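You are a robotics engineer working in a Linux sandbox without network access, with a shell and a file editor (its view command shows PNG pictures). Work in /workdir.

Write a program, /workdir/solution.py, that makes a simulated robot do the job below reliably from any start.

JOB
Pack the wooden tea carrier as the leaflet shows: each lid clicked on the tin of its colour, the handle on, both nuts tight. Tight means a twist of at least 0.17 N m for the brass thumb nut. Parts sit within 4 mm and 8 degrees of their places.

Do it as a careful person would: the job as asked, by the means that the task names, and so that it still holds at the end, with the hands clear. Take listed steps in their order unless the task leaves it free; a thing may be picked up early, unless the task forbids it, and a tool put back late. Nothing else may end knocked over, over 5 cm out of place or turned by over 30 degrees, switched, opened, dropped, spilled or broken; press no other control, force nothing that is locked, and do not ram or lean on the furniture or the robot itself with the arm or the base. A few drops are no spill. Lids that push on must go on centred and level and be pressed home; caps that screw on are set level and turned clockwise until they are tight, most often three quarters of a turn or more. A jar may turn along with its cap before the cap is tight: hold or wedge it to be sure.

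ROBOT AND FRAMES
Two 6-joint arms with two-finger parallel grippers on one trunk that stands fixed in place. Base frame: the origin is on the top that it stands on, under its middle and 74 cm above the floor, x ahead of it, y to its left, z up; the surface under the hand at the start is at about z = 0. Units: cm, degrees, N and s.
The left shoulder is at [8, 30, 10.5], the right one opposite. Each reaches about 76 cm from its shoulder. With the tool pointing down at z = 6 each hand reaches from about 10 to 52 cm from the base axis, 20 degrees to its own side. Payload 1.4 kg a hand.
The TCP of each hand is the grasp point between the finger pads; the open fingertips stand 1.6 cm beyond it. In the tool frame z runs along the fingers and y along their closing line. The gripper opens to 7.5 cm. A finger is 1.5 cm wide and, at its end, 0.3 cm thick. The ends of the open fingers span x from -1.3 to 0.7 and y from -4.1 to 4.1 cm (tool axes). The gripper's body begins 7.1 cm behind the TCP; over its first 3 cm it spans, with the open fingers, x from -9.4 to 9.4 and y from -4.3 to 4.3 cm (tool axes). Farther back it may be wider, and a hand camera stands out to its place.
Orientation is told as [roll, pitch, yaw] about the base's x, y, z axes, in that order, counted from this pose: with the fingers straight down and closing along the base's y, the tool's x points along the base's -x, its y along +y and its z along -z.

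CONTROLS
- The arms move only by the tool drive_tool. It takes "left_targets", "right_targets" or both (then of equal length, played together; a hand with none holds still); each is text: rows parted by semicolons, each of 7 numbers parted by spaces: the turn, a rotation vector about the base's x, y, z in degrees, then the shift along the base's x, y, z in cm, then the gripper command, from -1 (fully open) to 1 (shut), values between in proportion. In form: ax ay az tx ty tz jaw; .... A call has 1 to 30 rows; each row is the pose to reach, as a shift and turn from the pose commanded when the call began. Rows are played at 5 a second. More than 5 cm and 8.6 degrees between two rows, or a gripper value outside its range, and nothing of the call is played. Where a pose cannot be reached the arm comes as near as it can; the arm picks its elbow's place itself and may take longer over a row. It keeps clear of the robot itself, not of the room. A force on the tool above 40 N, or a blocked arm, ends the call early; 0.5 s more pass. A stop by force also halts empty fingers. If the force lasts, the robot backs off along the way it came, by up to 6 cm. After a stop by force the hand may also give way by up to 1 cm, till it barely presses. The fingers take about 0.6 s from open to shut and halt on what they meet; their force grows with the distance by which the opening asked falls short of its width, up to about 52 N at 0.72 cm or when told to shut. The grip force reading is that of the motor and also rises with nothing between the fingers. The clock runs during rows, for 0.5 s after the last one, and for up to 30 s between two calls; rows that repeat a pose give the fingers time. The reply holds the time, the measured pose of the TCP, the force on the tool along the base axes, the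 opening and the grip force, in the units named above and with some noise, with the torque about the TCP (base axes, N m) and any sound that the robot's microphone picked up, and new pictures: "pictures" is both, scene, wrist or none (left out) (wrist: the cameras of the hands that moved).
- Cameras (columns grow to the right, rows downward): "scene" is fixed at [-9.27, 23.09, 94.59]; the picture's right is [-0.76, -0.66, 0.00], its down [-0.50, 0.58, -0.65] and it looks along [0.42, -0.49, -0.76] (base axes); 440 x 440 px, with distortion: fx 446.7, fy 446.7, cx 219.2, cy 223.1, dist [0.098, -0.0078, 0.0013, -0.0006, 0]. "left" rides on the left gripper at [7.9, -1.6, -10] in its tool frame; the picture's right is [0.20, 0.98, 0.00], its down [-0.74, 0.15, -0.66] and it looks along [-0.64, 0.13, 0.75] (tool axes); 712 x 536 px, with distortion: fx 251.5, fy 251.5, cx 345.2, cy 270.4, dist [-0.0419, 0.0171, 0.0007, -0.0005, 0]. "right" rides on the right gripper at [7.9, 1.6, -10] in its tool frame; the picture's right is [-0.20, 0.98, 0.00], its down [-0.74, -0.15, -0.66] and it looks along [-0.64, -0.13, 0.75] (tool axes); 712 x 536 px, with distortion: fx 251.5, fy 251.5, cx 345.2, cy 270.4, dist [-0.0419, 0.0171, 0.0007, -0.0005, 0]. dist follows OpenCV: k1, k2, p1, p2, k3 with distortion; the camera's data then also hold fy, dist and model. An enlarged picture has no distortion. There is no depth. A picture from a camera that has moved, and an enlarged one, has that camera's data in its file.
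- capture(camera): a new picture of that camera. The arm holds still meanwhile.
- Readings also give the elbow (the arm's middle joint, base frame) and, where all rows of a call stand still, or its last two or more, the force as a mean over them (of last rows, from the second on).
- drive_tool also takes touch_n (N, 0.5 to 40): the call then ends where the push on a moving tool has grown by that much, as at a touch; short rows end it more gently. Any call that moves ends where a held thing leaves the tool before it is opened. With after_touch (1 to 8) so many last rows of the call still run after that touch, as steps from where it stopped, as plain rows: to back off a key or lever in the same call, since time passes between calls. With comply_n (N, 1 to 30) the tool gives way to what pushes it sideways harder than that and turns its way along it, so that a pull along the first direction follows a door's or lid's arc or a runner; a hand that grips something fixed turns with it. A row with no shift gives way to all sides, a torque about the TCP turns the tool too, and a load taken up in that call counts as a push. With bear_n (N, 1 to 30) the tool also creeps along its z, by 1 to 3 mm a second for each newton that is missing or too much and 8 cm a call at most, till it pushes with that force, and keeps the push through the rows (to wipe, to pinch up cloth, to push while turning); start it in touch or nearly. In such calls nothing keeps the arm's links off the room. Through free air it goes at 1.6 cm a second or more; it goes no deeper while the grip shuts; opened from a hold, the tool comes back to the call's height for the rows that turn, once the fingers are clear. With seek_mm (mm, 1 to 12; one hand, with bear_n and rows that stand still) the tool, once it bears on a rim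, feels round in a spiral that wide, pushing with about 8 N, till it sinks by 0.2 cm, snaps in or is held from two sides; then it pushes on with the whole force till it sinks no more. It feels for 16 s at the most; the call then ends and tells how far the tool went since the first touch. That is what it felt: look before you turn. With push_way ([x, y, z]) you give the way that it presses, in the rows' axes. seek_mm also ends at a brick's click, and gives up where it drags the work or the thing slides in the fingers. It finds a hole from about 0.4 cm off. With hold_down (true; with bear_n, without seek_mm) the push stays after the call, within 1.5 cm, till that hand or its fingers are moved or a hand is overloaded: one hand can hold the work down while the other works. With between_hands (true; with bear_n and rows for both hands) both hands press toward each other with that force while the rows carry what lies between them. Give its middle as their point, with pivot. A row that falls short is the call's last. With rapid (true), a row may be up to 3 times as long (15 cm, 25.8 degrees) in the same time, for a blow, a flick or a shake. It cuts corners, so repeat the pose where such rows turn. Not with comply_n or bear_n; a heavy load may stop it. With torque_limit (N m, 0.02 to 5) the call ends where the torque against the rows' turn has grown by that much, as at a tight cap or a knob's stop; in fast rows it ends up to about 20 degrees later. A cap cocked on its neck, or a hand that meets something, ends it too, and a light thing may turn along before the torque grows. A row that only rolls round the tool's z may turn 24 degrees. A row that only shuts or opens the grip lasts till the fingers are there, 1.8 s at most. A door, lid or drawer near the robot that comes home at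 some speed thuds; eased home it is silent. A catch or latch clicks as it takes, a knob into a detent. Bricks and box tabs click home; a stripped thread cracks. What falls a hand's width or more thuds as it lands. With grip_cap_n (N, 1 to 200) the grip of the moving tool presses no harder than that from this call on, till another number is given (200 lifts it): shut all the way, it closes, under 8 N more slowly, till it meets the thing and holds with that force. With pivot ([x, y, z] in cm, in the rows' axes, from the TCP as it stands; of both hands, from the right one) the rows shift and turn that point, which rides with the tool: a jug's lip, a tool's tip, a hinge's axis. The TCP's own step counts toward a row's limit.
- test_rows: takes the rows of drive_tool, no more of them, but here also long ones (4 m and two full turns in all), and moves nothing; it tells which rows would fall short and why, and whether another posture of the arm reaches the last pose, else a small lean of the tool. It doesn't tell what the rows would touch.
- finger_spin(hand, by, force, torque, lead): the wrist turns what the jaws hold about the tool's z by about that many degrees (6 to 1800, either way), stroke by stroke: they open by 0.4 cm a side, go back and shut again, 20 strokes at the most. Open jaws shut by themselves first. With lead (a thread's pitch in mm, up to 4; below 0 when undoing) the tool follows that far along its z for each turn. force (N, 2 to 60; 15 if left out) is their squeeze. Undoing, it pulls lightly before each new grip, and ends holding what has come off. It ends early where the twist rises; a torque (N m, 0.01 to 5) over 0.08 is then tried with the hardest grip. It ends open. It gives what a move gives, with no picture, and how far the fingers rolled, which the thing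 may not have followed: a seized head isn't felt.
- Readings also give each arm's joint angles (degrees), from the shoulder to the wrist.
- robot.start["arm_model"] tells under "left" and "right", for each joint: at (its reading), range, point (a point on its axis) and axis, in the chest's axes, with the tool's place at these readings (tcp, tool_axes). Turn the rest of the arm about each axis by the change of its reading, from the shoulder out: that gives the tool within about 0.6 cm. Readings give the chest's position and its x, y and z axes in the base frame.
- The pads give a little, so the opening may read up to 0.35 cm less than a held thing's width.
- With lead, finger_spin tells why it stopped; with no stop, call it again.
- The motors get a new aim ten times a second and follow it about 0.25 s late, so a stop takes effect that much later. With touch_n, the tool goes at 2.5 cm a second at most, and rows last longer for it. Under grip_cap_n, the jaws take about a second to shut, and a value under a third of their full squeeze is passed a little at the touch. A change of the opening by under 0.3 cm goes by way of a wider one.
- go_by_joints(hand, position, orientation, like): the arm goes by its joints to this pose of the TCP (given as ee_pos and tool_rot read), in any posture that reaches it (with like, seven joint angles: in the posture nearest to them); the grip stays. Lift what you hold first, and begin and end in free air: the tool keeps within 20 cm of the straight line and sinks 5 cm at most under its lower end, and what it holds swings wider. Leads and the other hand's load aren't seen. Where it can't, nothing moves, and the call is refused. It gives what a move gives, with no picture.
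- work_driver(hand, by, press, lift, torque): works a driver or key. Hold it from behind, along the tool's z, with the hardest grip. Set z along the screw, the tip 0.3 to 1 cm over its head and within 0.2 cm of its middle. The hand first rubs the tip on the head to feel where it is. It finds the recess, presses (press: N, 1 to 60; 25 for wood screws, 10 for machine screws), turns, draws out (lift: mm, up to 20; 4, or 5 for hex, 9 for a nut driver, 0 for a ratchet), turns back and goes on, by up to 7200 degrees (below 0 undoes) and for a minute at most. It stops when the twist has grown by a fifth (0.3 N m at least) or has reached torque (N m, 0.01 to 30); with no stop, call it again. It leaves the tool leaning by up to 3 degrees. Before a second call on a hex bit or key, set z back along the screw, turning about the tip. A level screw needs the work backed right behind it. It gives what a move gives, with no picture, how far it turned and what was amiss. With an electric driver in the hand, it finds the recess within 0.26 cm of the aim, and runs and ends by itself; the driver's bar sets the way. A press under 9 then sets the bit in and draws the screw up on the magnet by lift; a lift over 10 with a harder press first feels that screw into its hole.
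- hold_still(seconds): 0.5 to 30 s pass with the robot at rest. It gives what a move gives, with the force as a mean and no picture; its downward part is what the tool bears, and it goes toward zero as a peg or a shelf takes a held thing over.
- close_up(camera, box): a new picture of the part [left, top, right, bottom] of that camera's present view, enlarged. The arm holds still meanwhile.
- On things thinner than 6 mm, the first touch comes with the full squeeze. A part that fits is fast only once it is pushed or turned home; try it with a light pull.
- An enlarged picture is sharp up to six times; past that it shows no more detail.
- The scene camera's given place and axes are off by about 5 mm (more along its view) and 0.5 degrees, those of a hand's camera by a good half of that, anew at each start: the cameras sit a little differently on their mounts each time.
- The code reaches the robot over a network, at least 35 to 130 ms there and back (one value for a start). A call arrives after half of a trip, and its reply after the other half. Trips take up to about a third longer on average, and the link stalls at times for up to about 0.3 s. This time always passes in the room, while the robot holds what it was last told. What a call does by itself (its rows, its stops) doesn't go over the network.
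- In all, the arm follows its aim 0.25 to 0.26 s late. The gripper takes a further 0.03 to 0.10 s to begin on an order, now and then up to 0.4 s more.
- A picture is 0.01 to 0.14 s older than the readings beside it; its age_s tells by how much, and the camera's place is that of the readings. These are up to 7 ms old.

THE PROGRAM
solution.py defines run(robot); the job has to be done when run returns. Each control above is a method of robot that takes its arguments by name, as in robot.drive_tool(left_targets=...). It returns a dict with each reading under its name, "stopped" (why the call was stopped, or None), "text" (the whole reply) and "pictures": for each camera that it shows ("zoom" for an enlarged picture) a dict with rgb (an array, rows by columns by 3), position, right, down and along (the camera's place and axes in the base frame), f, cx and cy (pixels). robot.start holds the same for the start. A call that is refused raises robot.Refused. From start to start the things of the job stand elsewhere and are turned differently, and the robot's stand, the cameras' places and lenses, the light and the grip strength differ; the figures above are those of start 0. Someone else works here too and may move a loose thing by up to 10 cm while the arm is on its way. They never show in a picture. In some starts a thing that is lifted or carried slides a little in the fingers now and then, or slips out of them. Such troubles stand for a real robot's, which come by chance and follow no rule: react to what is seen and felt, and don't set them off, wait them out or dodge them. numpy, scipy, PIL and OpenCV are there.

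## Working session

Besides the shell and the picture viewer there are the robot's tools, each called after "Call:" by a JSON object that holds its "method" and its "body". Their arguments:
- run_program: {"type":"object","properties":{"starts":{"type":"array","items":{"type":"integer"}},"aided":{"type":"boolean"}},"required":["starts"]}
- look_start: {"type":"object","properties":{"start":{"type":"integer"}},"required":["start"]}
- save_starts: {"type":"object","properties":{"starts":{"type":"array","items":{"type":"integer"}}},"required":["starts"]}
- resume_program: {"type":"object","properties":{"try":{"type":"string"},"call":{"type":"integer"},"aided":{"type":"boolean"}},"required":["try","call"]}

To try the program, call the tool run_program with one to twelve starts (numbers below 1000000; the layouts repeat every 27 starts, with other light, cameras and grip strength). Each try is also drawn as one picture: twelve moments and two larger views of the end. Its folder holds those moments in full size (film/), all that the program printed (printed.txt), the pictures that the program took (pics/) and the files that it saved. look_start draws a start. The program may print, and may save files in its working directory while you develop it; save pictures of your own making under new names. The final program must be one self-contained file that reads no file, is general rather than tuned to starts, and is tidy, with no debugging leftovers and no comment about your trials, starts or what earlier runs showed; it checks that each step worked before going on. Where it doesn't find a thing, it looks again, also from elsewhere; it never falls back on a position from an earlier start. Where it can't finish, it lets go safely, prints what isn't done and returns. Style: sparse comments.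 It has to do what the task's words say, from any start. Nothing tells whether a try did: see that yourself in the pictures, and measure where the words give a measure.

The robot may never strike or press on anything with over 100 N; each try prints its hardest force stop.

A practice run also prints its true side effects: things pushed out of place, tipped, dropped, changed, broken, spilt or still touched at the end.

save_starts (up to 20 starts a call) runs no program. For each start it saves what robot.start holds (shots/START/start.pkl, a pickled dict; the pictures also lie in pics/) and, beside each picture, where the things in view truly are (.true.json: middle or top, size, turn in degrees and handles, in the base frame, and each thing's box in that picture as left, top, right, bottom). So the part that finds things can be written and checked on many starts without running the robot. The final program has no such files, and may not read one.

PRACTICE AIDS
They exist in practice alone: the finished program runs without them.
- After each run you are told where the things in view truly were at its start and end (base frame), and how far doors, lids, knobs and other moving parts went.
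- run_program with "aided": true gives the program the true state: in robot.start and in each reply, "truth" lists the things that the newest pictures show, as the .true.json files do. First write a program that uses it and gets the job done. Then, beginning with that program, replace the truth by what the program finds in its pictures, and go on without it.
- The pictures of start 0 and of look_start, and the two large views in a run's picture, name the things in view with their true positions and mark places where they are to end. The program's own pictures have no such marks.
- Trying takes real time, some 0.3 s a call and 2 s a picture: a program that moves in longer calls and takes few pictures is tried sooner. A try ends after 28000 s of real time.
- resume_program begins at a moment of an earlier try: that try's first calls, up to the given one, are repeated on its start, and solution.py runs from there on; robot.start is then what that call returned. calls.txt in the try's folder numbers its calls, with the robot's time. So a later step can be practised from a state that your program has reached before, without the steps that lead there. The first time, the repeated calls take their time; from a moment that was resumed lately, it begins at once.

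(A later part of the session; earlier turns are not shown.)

```bash
cd /workdir && ls && wc -l src/*.py && python3 build.py && wc -l solution.py
```

```text
base0.py
build.py
carfit.pkl
dev.py
devtail.py
exp1.py
exp2.py
exp3.py
exp4.py
exp5.py
exp6.py
kin.py
kin2.py
lay.py
lg.py
mont.py
off.py
pics
prof.py
runs
shots
solution.py
src
src_old
start0
sv.py
t1.py
t10.py
t11.py
t12.py
t13.py
t14.py
t15.py
t16.py
t17.py
t18.py
t19.py
t2.py
t20.py
t21.py
t22.py
t23.py
t3.py
t4.py
t5.py
t6.py
t7.py
t8.py
t9.py
v
vis0.py
  223 src/a_kin.py
  195 src/b_view.py
  128 src/c_shapes.py
  132 src/d_cal.py
  183 src/e_find.py
  145 src/f_plan.py
   79 src/g_scene.py
  121 src/h_arm.py
  214 src/i_job.py
  384 src/j_job.py
 1804 total
1881 solution.py
```

```bash
cd /workdir && cat src/j_job.py
```

```text
# ---------------------------------------------------------------- picking up and setting down

LEANS = (0, 6, 12, 18, 24, 30, 36, 42, -8, -16)
RELEASE_GAP, PICK_GAP = 0.35, 0.75


class Mover(Looker):
    def plan_pick(self, thing, lean, without=()):
        """The best pose for this grip on the thing: its cost, the pose and the path up from it."""
        grip = grip_for(thing.kind, lean)
        picker = self.planner([thing, *without], thing.kind.width + 2 * PICK_GAP)
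        picker.load = apply(inverse(grip), thing.shape.skin())
        return picker.choose(spun(thing.place, thing.kind.yaws) @ grip, 1.5)

    def easiest_pick(self, thing, without=()):
        picks = {lean: self.plan_pick(thing, lean, without) for lean in LEANS}
        return picks[min(picks, key=lambda lean: picks[lean][0] + abs(lean) / 24)]

    def plan_put(self, thing, grip, target):
        below = [other for other in self.scene.things if other.seat is not None
                 and norm(self.scene.pose_of(other)[:2, 3] - target[:2, 3]) < 1]
        putter = self.planner([thing, *below], thing.kind.width + 2 * RELEASE_GAP)
        putter.load = apply(inverse(grip), thing.shape.skin())
        roll = 35 if thing.kind.name == "nut" and target[2, 3] > DECK else 113
        return putter.choose(spun(target, thing.kind.yaws) @ grip, thing.kind.rim, roll)

    def fetch(self, thing, seat):
        """Picks the thing up in a grip that also suits its seat, by way of a better spot on the table if need be."""
        kind, target = thing.kind, self.scene.cal.carrier @ seat
        puts = {lean: self.plan_put(thing, grip_for(kind, lean), target)[0] + abs(lean) / 12
                for lean in (LEANS if kind.leans else (0,))}
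        for staged in (False, True):
            easiest = self.easiest_pick(thing)
            if easiest[2] is None:
                self.unblock(thing)
                easiest = self.easiest_pick(thing)
            picks = {lean: self.plan_pick(thing, lean) for lean in puts}
            lean = min(puts, key=lambda lean: picks[lean][0] + puts[lean])
            note("fetch", thing.name, "picks", np.array([p[0] for p in picks.values()]), "puts", np.array(list(puts.values())), lean, round(easiest[0], 2))  #DBG
            if not np.isfinite(min(puts.values())):
                raise Mishap(f"the place of the {thing.name} can't be reached")
            if staged or picks[lean][0] + puts[lean] < easiest[0] + min(puts.values()) + 3:
                return self.pick(thing, picks[lean])
            self.pick(thing, easiest)
            self.set_down()

    def unblock(self, thing):
        """Sets aside a neighbour that keeps the hand from the thing."""
        for other in sorted(self.scene.loose(), key=lambda other: norm(other.place[:2, 3] - thing.place[:2, 3]))[1:5]:
            if self.easiest_pick(thing, [other])[2] is not None and self.set_aside(other):
                return

    def set_aside(self, thing, keep_clear=()):
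        plan = self.easiest_pick(thing)
        if plan[2] is not None:
            keep_clear = [(thing.shape, thing.place), *keep_clear]
            self.pick(thing, plan)
            self.set_down(keep_clear)
        return plan[2] is not None

    def descend(self, path, height):
        heights = forward(path, self.scene.cal.errors)[:, 2, 3]
        self.move((path[heights >= min(height, heights[-1])][::-1], SLOW))

    def close_on(self, T, pad, width, force, name):
        """Takes the open fingers the last bit of the way to T and shuts them."""
        if not self.creep(shifted(T, 0.3 * Z), 10):
            raise Mishap(f"the fingers met something at the {name}")
        self.arm.settle(T, pad[None], 0.1)
        self.arm.shut(force)
        note("   shut", self.arm.width, self.arm.reply["right_grip_force"], difference(self.arm.tool, T))  #DBG
        if abs(self.arm.width - width + 0.15) > 0.5:
            self.arm.open(width + 2 * PICK_GAP)
            raise Mishap(f"the {name} wasn't gripped")

    def pick(self, thing, plan):
        kind, (_, T, path) = thing.kind, plan
        if path is None:
            raise Mishap(f"the {thing.name} can't be reached")
        grip = inverse(thing.place) @ T
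        note("pick", thing.name, thing.place[:2, 3], "cost", round(_, 2), "q", path[0].round(), path[-1].round())  #DBG
        self.arm.jaw = jaw_for(kind.width + 2 * PICK_GAP)
        self.travel(path[-1])
        self.locate(thing)
        self.descend(path, thing.shape.height + 2.8)
        self.locate(thing)
        self.close_on(thing.place @ grip, kind.pad, kind.width, kind.force, thing.name)
        grip = inverse(self.arm.tool) @ thing.place
        self.held, self.grip = thing, shifted(grip, -apply(grip, grip_for(kind, 0)[:3, 3])[1] * Y)

    def tool_for(self, target):
        """The tool's pose that stands the held thing at the target with the least turn."""
        now = self.arm.tool @ self.grip
        R = upright(now) @ now[:3, :3]
        if not self.held.kind.circle:
            R = turn(2, (heading(target[:3, 0]) - heading(R[:, 0]) + 90) % 180 - 90) @ R
        return pose(target[:3, 3], R) @ inverse(self.grip)

    def height_over(self, target):
        return (self.arm.tool @ self.grip - target)[2, 3]

    def approach(self, target, height):
        """Brings the held thing to about this height above the target."""
        thing = self.held
        for look in (True, False):
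            cost, T, path = self.plan_put(thing, inverse(self.grip), target())
            if path is None:
                raise Mishap(f"the {thing.name} can't be put in place in this grip")
            note("put", thing.name, "cost", round(cost, 2), "q", path[0].round(), path[-1].round())  #DBG
            if look or abs(path[-1] - self.arm.q).max() > 4:
                self.travel(path[-1])
            if look:
                view = self.arm.look()
                self.track_grip(view)
                if self.track_carrier(view) is None:
                    self.find_carrier()
        self.descend(path, T[2, 3] + height)

    def free_spots(self, thing, keep_clear):
        """Roomy places on the table where the arm reaches well, the best first."""
        spots = np.array([carrier_pose([*(ARM_AXIS + radius * turn(2, azimuth) @ X)[:2], azimuth + yaw])
                          for radius in range(22, 46, 3) for azimuth in range(-85, 60, 6)
                          for yaw in ((0,) if thing.kind.circle else (0, 45, -45))])
        obstacles = [*self.scene.obstacles([thing]), *self.scene.clutter, *keep_clear]
        room = gaps_to(apply(spots, thing.shape.skin()[::2]), obstacles, 6.0)
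        cost = norm(spots[:, :2, 3] - self.arm.tool[:2, 3]) / 60 + abs(norm(spots[:, :2, 3] - ARM_AXIS[:2]) - 28) / 10 - room
        return spots[[i for i in np.argsort(cost) if room[i] > 1.5]]

    def set_down(self, keep_clear=()):
        thing = self.held
        spots = self.free_spots(thing, keep_clear)[:12]
        costs = [self.plan_put(thing, inverse(self.grip), spot)[0] + 0.2 * i for i, spot in enumerate(spots)]
        if not np.isfinite(min(costs, default=np.inf)):
            raise Mishap(f"there is no room to set the {thing.name} down")
        spot = spots[np.argmin(costs)]
        self.approach(lambda: spot, 2.0)
        self.track_grip(self.arm.look())
        self.move((self.arm.line(self.tool_for(shifted(spot, 1.2 * Z))), SLOW))
        self.creep(self.tool_for(shifted(spot, -0.3 * Z)), 6, 0.4)
        T = self.arm.tool @ self.grip
        thing.place = carrier_pose([*T[:2, 3], heading(T[:3, 0])])
        self.held = None
        self.withdraw([thing])

    def withdraw(self, without):
        if self.arm.jaw == 1:
            self.arm.open(self.arm.width + 0.15 + 2 * RELEASE_GAP)
        self.move((self.way_up(self.planner(without)), SLOW))


# ---------------------------------------------------------------- the job

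AIMS = np.r_[np.zeros((3, 3)), 0.07 * ring(4), 0.14 * ring(6)]
TIGHT = 0.36  # N m as read; joint friction may make up about 0.08 of it
NEAREST_POCKET = 12.0


class Job(Mover):
    def make_room(self):
        """Turns the carrier a little outward if a pocket is too near the arm, and frees the handle if it lies close by."""
        scene = self.scene

        def nearest(T):
            return norm(apply(T, np.c_[CARRIER.pockets[:, :2], np.zeros(len(CARRIER.pockets))])[:, :2] - ARM_AXIS[:2]).min()

        near, far = sorted((T[:3, 3] for _, T in posts(scene.cal.carrier)), key=lambda post: norm(post - ARM_AXIS))
        if nearest(scene.cal.carrier) < NEAREST_POCKET:
            angle = min(np.arange(-12, 12.1), key=lambda a: abs(nearest(turned_about(scene.cal.carrier, far, turn(2, a))) - 13.5))
            goal = [(CARRIER, turned_about(scene.cal.carrier, far, turn(2, angle)))]
            for thing in scene.loose():
                if gaps_to(apply(thing.place, thing.shape.skin())[None], goal)[0] < 1.2:
                    self.set_aside(thing, goal)
            self.drag(near, far, angle)
        for bar in scene.of("handle"):
            middle = apply(bar.place, np.outer([-5, 0, 5], X) + Z) if bar.place is not None else None
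            if middle is not None and gaps_to(middle[None], [(CARRIER, scene.cal.carrier)], 6)[0] < 5:
                self.set_aside(bar)

    def drag(self, post, pivot, angle):
        """Slides the empty carrier round the pivot by one of its posts."""
        arm, width = self.arm, 2 * POST.radius
        planner = self.planner(width=width + 3)
        planner.obstacles = [(shape, T) for shape, T in planner.obstacles if shape is not POST or norm(T[:3, 3] - post) > 1]
        _, T, path = planner.choose(hand_pose(post + 8 * Z, np.arange(0, 360, 7.5)), 1.5, roll=100)
        if path is None:
            raise Mishap("the carrier can't be reached")
        note("drag", post, angle, path[0].round(), path[-1].round())  #DBG
        arm.jaw = jaw_for(width + 3)
        self.travel(path[-1])
        self.track_carrier(arm.look())
        self.descend(path, 9.5)
        self.close_on(T, np.zeros(3), width, 20, "post")
        self.move((arm.joints(turned_about(arm.tool, pivot, turn(2, np.linspace(0, angle, 6)[1:]))), 0.4))
        T = turned_about(self.scene.cal.carrier, pivot, turn(2, angle))
        self.scene.cal = self.scene.cal.moved([*T[:2, 3], heading(T[:3, 0])])
        arm.open(width + 3)
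        self.move((arm.line(shifted(arm.tool, (HOVER - arm.tool[2, 3]) * Z)), SLOW))
        self.find_carrier()

    def sight(self, seat):
        """The seat's pose as seen now, together with the held thing."""
        view = self.arm.look()
        if not self.track_grip(view):
            raise Mishap(f"the {self.held.name} isn't seen in the fingers")
        carrier = self.track_carrier(view)
        if carrier is None:
            raise Mishap("the carrier isn't where it was")
        return carrier @ seat

    def aims(self, seat):
        """Holds the thing just above its seat, again and again with a slightly different aim."""
        kind = self.held.kind
        self.approach(lambda: self.scene.cal.carrier @ seat, kind.rim + 0.8)
        for offset in AIMS:
            target = self.sight(seat)
            points = apply(self.grip, np.zeros((1, 3)) if kind.circle else np.outer([-POST_X, POST_X], X))
            self.arm.settle(shifted(self.tool_for(target), offset + (kind.rim + 0.2) * Z), points, 0.05)
            yield target
        raise Mishap(f"the {self.held.name} didn't go into place")

    def lower(self, target, floor, stride, until):
        """Lowers the held thing in short steps, at most to this height over the target; returns the way commanded."""
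        start = asked = self.height_over(target)
        while asked > floor + 0.01 and not until(self.height_over(target) - asked):
            drop = min(stride, asked - floor)
            self.lift(-drop, 0.4)
            asked -= drop
            note("   lower", round(asked, 2), (self.arm.tool @ self.grip - target)[:3, 3], self.arm.force)  #DBG
        return start - asked

    def insert(self, seat):
        for target in self.aims(seat):
            drop = self.lower(target, 0.05, 0.55, lambda lag: lag > 0.3)
            if self.height_over(target) < 0.3:
                target = self.sight(seat)
                note("   inserted", (self.arm.tool @ self.grip - target)[:3, 3], round(tilt(self.arm.tool @ self.grip), 1))  #DBG
                if self.height_over(target) < 0.5 and tilt(self.arm.tool @ self.grip) < MOST_EASE + 1:
                    return
            self.lift(drop)

    def cap(self, seat):
        arm = self.arm
        arm.snapped = False
        for target in self.aims(seat):
            drop = self.lower(target, 0.3, 0.55, lambda lag: lag > 0.3)
            drop += self.lower(target, -0.6, 0.2, lambda lag: arm.snapped or arm.force[2] > 18)
            if arm.snapped:
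                self.lift(-0.15)
                return self.lift(0.3)
            self.lift(drop)

    def start_nut(self, seat):
        """Sets the nut on its stud and turns it until a light pull finds it held."""
        arm = self.arm
        for target in self.aims(seat):
            drop = self.lower(target, 0.55, 0.4, lambda lag: False)
            drop += self.lower(target, 0.0, 0.15, lambda lag: arm.force[2] > 4 or lag > 0.25)
            self.move((arm.swing((arm.tool @ self.grip)[:3, 3], -60), CARRY))
            height = self.height_over(target)
            self.lift(0.45)
            note("   pull", round(height, 2), round(self.height_over(target) - height, 2), arm.force)  #DBG
            if self.height_over(target) - height < 0.2 and arm.force[2] < -3:
                return self.lift(-0.3)
            self.move((arm.swing((arm.tool @ self.grip)[:3, 3], 60), CARRY))
            self.lift(drop - 0.45)

    def tighten(self, nut):
        """Turns the started nut down, stroke by stroke, until it bears the twist."""
        arm, kind, turns = self.arm, nut.kind, 0
        grip = shifted(grip_for(kind, 0), 0.2 * Z)
        while turns < 10:
            arm.open(kind.width + 1.1)
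            self.move(([arm.q, *arm.swing(self.scene.pose_of(nut)[:3, 3], 260)], FAST))
            self.track_carrier(arm.look())
            target = self.scene.pose_of(nut)
            yaw = heading((inverse(target) @ arm.tool @ inverse(grip))[:3, 0])
            arm.settle(spun(target, yaw) @ grip, kind.pad[None], 0.08)
            arm.shut(kind.force)
            if abs(arm.width - kind.width + 0.15) > 0.4:
                raise Mishap("the nut wasn't gripped")
            start = arm.tool
            tight = self.stroke(target[:3, 3])
            turns += (heading(start[:3, 0]) - heading(arm.tool[:3, 0]) + 20) % 360 / 360 - 20 / 360
            note("   stroke", round(turns, 2), apply(arm.tool, kind.pad) - target[:3, 3], arm.force, arm.torque, arm.width)  #DBG
            if tight:
                return
        raise Mishap("the nut doesn't get tight")

    def stroke(self, centre):
        """Turns the nut as far as the wrist goes, in small steps once it resists; True if it is tight."""
        arm = self.arm
        for _ in range(40):
            resists = arm.stopped or arm.torque[2] > 0.14
            path = arm.swing(centre, -3, 114) if resists else arm.swing(centre, -260)
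            if len(path) < (1 if resists else 3):
                break
            if resists:
                self.move((path, 1.0), rest=3)
                note("      twist", arm.q[5].round(), arm.torque, arm.force)  #DBG
                if arm.torque[2] > TIGHT:
                    return True
            else:
                self.move((path, CARRY), torque_limit=0.12)
        return False

    def place(self, thing, seat):
        put = {"lid": self.cap, "nut": self.start_nut}.get(thing.kind.name, self.insert)
        self.fetch(thing, seat)
        put(seat)
        thing.place, thing.seat, self.held = None, seat, None
        if thing.kind.name == "nut":
            self.tighten(thing)
        self.withdraw([thing])
        if not self.seated(thing):
            raise Mishap(f"the {thing.name} doesn't sit in its place")
        thing.done = True

    def recover(self, thing):
        """After a mishap: frees the hand and makes sure where everything is."""
        scene = self.scene
        if self.held:
            self.set_down()
        self.withdraw([thing])
        if thing and thing.seat is not None:
            seat = thing.seat
            thing.lose(scene.pose_of(thing)[:2, 3])
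            if not self.find(thing):
                thing.seat = seat
                return False
        return True

    def next_step(self, kind):
        """The thing and seat of this kind to do next: tight seats near the arm first, and near things."""
        scene = self.scene

        def cost(step):
            thing, seat = step
            near = 70 if thing.place is None else norm(thing.place[:2, 3] - ARM_AXIS[:2])
            return norm((scene.cal.carrier @ seat)[:2, 3] - ARM_AXIS[:2]) + near / 10 + 5 * thing.mishaps

        return min(((t, seat) for t in scene.of(kind) if not t.done for seat in scene.free_seats(t)), key=cost, default=None)

    def attempt(self, thing, action):
        """Runs one step on an up-to-date scene; after a mishap it recovers. False means giving up."""
        for _ in range(4):
            try:
                if action is None:
                    return self.recover(thing)
                for lost in self.scene.missing():
                    if not self.find(lost):
                        print(f"the {lost.name} wasn't found")
                        return False
                action()
                return True
            except Mishap as mishap:
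                print(mishap)
                note("MISHAP", mishap)  #DBG
                if action and thing:
                    thing.mishaps += 1
                action = None
        return False

    def pack(self):
        for kind in ("infuser", "glass", "tin", "lid", "handle", "nut"):
            while step := self.next_step(kind):
                checkpoint(self)  #DBG
                if step[0].mishaps > 5 or not self.attempt(step[0], lambda: self.place(*step)):
                    return
        checkpoint(self)  #DBG


def run(robot):
    job = Job(robot)
    try:
        job.survey()
        job.attempt(None, job.make_room)
        job.pack()
        next(job.views_from(looks_at(job.scene.cal.carrier[:2, 3])), None)
    except Mishap as mishap:
        print(mishap)
    left = [thing.name for thing in job.scene.things if not thing.done]
    print("not done: " + ", ".join(left) if left else "the carrier is packed")
```

```bash
cd /workdir && cat src/i_job.py
```

```text
# ---------------------------------------------------------------- getting about and looking

FAST, CARRY, SLOW = 3.8, 2.8, 1.6
NEAR_LOOKS = [(azimuth, -20, 104, 86, 90, 0) for azimuth in (-95, -60, -25, 12, 50)]
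FAR_LOOKS = [(azimuth, 10, 68, 86, 90, 0) for azimuth in (35, 5, -25, -55)]
HIGH_LOOKS = [(-50, 15, 64, 86, 55, 100), (-10, 12, 68, 86, 60, 100), (25, 12, 68, 86, 70, 105),
              (25, 12, 68, 86, 120, -100), (-15, 12, 68, 86, 115, -105), (-50, 12, 68, 86, 115, -105)]
MORE_LOOKS = [(azimuth, -5, 86, 86, 90, 0) for azimuth in (40, 15, -10, -40, -70, -100)]


def looks_at(place):
    """Raised postures from which the hand camera sees this place on the table from different sides."""
    azimuth, radius = heading(place - ARM_AXIS[:2]), norm(place - ARM_AXIS[:2])
    for swing, q5, q6, back in ((0, 90, 0, 12), (-25, 70, -75, 2), (25, 110, 75, 2), (12, 90, 0, 20), (-12, 90, 0, 4)):
        q2 = np.interp(radius - back, (8, 20, 30, 42), (-36, -14, 6, 26))
        yield np.clip(azimuth + swing, -100, 55), q2, 81 - q2, 86, q5, q6


class Looker:
    """Moves the hand safely and keeps the scene up to date. The grip is the held thing's pose in the tool's frame."""

    def __init__(self, robot):
        self.scene = Scene()
        self.arm = Arm(robot, self.scene)
        self.held, self.grip = None, None

    def planner(self, without=(), width=None):
        load = apply(self.grip, self.held.shape.skin()) if self.held else np.zeros((0, 3))
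        return Planner(self.scene, self.arm, [self.held, *without], width or self.arm.width, load)

    def move(self, *legs, **options):
        self.arm.follow(*legs, **options)
        if self.held and self.arm.width < self.held.kind.width - 1.6:
            thing, self.held = self.held, None
            thing.lose(self.arm.tool[:2, 3])
            raise Mishap(f"the {thing.name} slipped out")
        if self.arm.stopped and not {"touch_n", "torque_limit"} & set(options):
            raise Mishap(f"the arm was stopped ({self.arm.stopped})")

    def lift(self, height, pace=0.5):
        self.move((self.arm.line(shifted(self.arm.tool, height * Z)), pace), rest=0)

    def creep(self, T, touch, step=1.0):
        """Moves straight to T unless something is in the way. Friction alone may stop the arm, so it tries again."""
        for _ in range(6):
            before = self.arm.read[:3, 3]
            self.move((self.arm.line(T), step), touch_n=touch)
            if not self.arm.stopped:
                return True
            if norm(self.arm.read[:3, 3] - before) < 0.08:
                if touch > 11:
                    break
                touch += 4
        return False

    def way_up(self, planner):
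        tool = self.arm.tool
        if tool[2, 3] > HOVER - 1:
            return self.arm.q[None]
        path = planner.rise(tool)[0]
        return self.arm.line(shifted(tool, (HOVER - tool[2, 3]) * Z)) if path is None else path[1:]

    def travel(self, q):
        """Goes up to the cruising height, then over to q."""
        planner = self.planner()
        up = self.way_up(planner)
        path, gap = planner.cross(up[-1], np.array(q, float))
        note("   cross gap", round(gap, 2))  #DBG
        if gap < min(0.5, planner.clearance(up[-1:])[0] - 0.1):
            raise Mishap("the way isn't clear")
        self.move((up, SLOW), (path[1:], CARRY if self.held else FAST))

    def views_from(self, postures):
        for q in postures:
            if self.planner().clearance(np.array([q], float))[0] > 2.5:
                self.travel(q)
                yield self.arm.look()

    def survey(self):
        """Looks over the table, calibrates the arm on the carrier and finds the things."""
        arm, scene = self.arm, self.scene
        self.move(([arm.q + [0, -3, -14, (86 - arm.q[3]) / 2, 0, 0]], SLOW))
        views, cal = [], None
        for postures in (NEAR_LOOKS + FAR_LOOKS, MORE_LOOKS):
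            for q in postures:
                self.move(([q], FAST))
                views.append(arm.look())
            cal, leaflet = calibrate(views), None
            if cal and (leaflet := find_leaflet([view.place(cal.errors) for view in views[2:]])):
                break
        if not leaflet:
            raise Mishap(f"the {'leaflet' if cal else 'carrier'} wasn't found")
        scene.cal, scene.walls = cal, [(leaflet, pose())]
        for view in self.views_from(HIGH_LOOKS):
            views.append(view)
            self.track_carrier(view)
        scene.search([view.place(cal.errors) for view in views], scene.missing())
        if scene.missing():
            views += self.views_from(MORE_LOOKS)
            scene.search(views, scene.missing())
        scene.bound(views)
        note("survey", scene.cal.state, leaflet.point, leaflet.normal, len(views), [t.name for t in scene.missing()])  #DBG

    def in_front(self, view):
        return self.scene.parts([self.held]) + ([(self.held.shape, view.tool @ self.grip)] if self.held else [])

    def track_carrier(self, view):
        """The carrier's pose as this view has it, or None if it isn't there; it also improves the calibration."""
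        cal = self.scene.cal
        cal.loosen(0.03, 0.05)
        fit = cal.match(view, self.in_front(view))
        note("   carrier", view.number, round(fit.support, 2), fit.count, difference(fit.pose, cal.carrier), np.sqrt(np.diag(fit.cov)))  #DBG
        if fit.support < 0.55 or fit.count < 50:
            return None if fit.support < 0.4 and fit.expected > 70 else cal.carrier
        relative = inverse(view.camera) @ fit.pose
        cal.learn(view, fit)
        return view.place(cal.errors).camera @ relative

    def find_carrier(self):
        """Finds the carrier anew after it has been moved."""
        scene, views = self.scene, []
        known, last = scene.cal, scene.cal.state[-3:]
        for view in self.views_from(looks_at(last[:2])):
            views.append(view)
            guess = guess_board(views, CARRIER, dark_wood)
            guess[2] = last[2] + (guess[2] - last[2] + 90) % 180 - 90
            for place in (last, guess):
                scene.cal = known.moved(place)
                fit = scene.cal.match(view, self.in_front(view), seeds=8)
                note("   refind", view.number, place, round(fit.support, 2), fit.count, difference(fit.pose, scene.cal.carrier))  #DBG
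                if fit.support > 0.7 and fit.count > 120:
                    return scene.cal.learn(view, fit)
                scene.cal = known
        raise Mishap("the carrier wasn't found")

    def locate(self, thing):
        """Looks where a loose thing is now, and whether its neighbours still stand where they did."""
        scene = self.scene
        for _ in range(2):
            view, T = self.arm.look(), thing.place
            for _ in range(3):
                before = T
                support, T, _ = examine([view], thing.kind, T, 0.3, scene.blockers([thing]))
                note("   locate", view.number, thing.name, round(support, 2), difference(T, thing.place))  #DBG
                if norm(difference(T, before)[:2]) < 0.15:
                    break
            if support > 0.4:
                thing.place = T
                break
        gone = [] if support > 0.4 else [thing]
        for other in scene.loose():
            blockers = scene.solids([other]) + [(CARRIER, scene.cal.carrier)]
            if (not gone and 0 < norm(other.place[:2, 3] - thing.place[:2, 3]) < 20
                    and share_seen(view, other.shape, other.place, blockers) > 0.9):
                support = examine([view], other.kind, other.place, 0.5, blockers)[0]
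                note("      near", other.name, round(support, 2))  #DBG
                gone += [other] * bool(support < 0.25)
        for other in gone:
            other.lose(other.place[:2, 3])
            raise Mishap(f"the {other.name} isn't where it was")

    def track_grip(self, view):
        """Measures how the held thing sits in the fingers; it may have slid or swung."""
        thing, axes = self.held, np.kron(np.eye(2), view.tool[:3, :3])
        cov = axes @ spread(0.25, 0.12, 0.25, 0.7, 2.5, 0.01 if thing.kind.circle else 1) @ axes.T
        blockers = [(CARRIER, self.scene.cal.carrier)] + posts(self.scene.cal.carrier)

        def fit_from(swing, slide):
            T = view.tool @ shifted(turned_about(self.grip, thing.kind.pad, turn(1, swing)), slide)
            lever = np.eye(6)
            lever[:3, 3:] = np.radians(np.cross(np.eye(3), T[:3, 3] - apply(view.tool, thing.kind.pad))).T
            return Fit([view], thing.shape, T, lever @ cov @ lever.T, 0.4, blockers)

        fit = fit_from(0, 0)
        note("   grip", view.number, round(fit.support, 2), fit.count, axes.T @ difference(fit.pose, view.tool @ self.grip))  #DBG
        if fit.support < 0.75:
            slides = 0.55 * np.array([0 * Z, Z, -Z, X, -X, 2 * Z])
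            swings = range(-12, 13, 6) if fit.support > 0.5 else range(-42, 43, 7)
            best = max((fit_from(swing, slide) for swing in swings for slide in slides), key=lambda other: other.support)
            note("   regrip", round(best.support, 2), best.count, axes.T @ difference(best.pose, view.tool @ self.grip))  #DBG
            fit = best if best.support > fit.support + 0.1 else fit
        if fit.support > 0.45:
            self.grip = inverse(view.tool) @ fit.pose
        return fit.support > 0.45

    def find(self, thing):
        """Looks for a lost thing, first around where it was last known to be, then all over the table."""
        sweeps = [(MORE_LOOKS + FAR_LOOKS + NEAR_LOOKS[::-1], TABLE)]
        if thing.last is not None:
            sweeps.insert(0, (looks_at(thing.last), (thing.last - 16, thing.last + 16)))
        for postures, area in sweeps:
            views = []
            for view in self.views_from(postures):
                views.append(view)
                if len(views) > 1:
                    self.scene.search(views[-5:], [thing], area)
                if thing.place is not None:
                    return True
        return False

    def seated(self, thing):
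        """Whether the thing is seen in its seat, from where the hand is or from elsewhere."""
        scene = self.scene
        for view in itertools.chain([self.arm.look()], self.views_from(looks_at(scene.pose_of(thing)[:2, 3]))):
            carrier = self.track_carrier(view)
            T = (scene.cal.carrier if carrier is None else carrier) @ thing.seat
            blockers = scene.solids([thing]) + [(CARRIER, scene.cal.carrier)]
            fit = Fit([view], thing.shape, T, spread(.15, .15, .3, 1.5, 1.5, .3), 0.3, blockers)
            note("   seated", view.number, round(fit.support, 2), fit.count, difference(fit.pose, T))  #DBG
            if fit.support > 0.5 and fit.count > 25 and abs(fit.pose - T)[:3, 3].max() < 0.33 and tilt(fit.pose) < 4:
                return True
        return False
```

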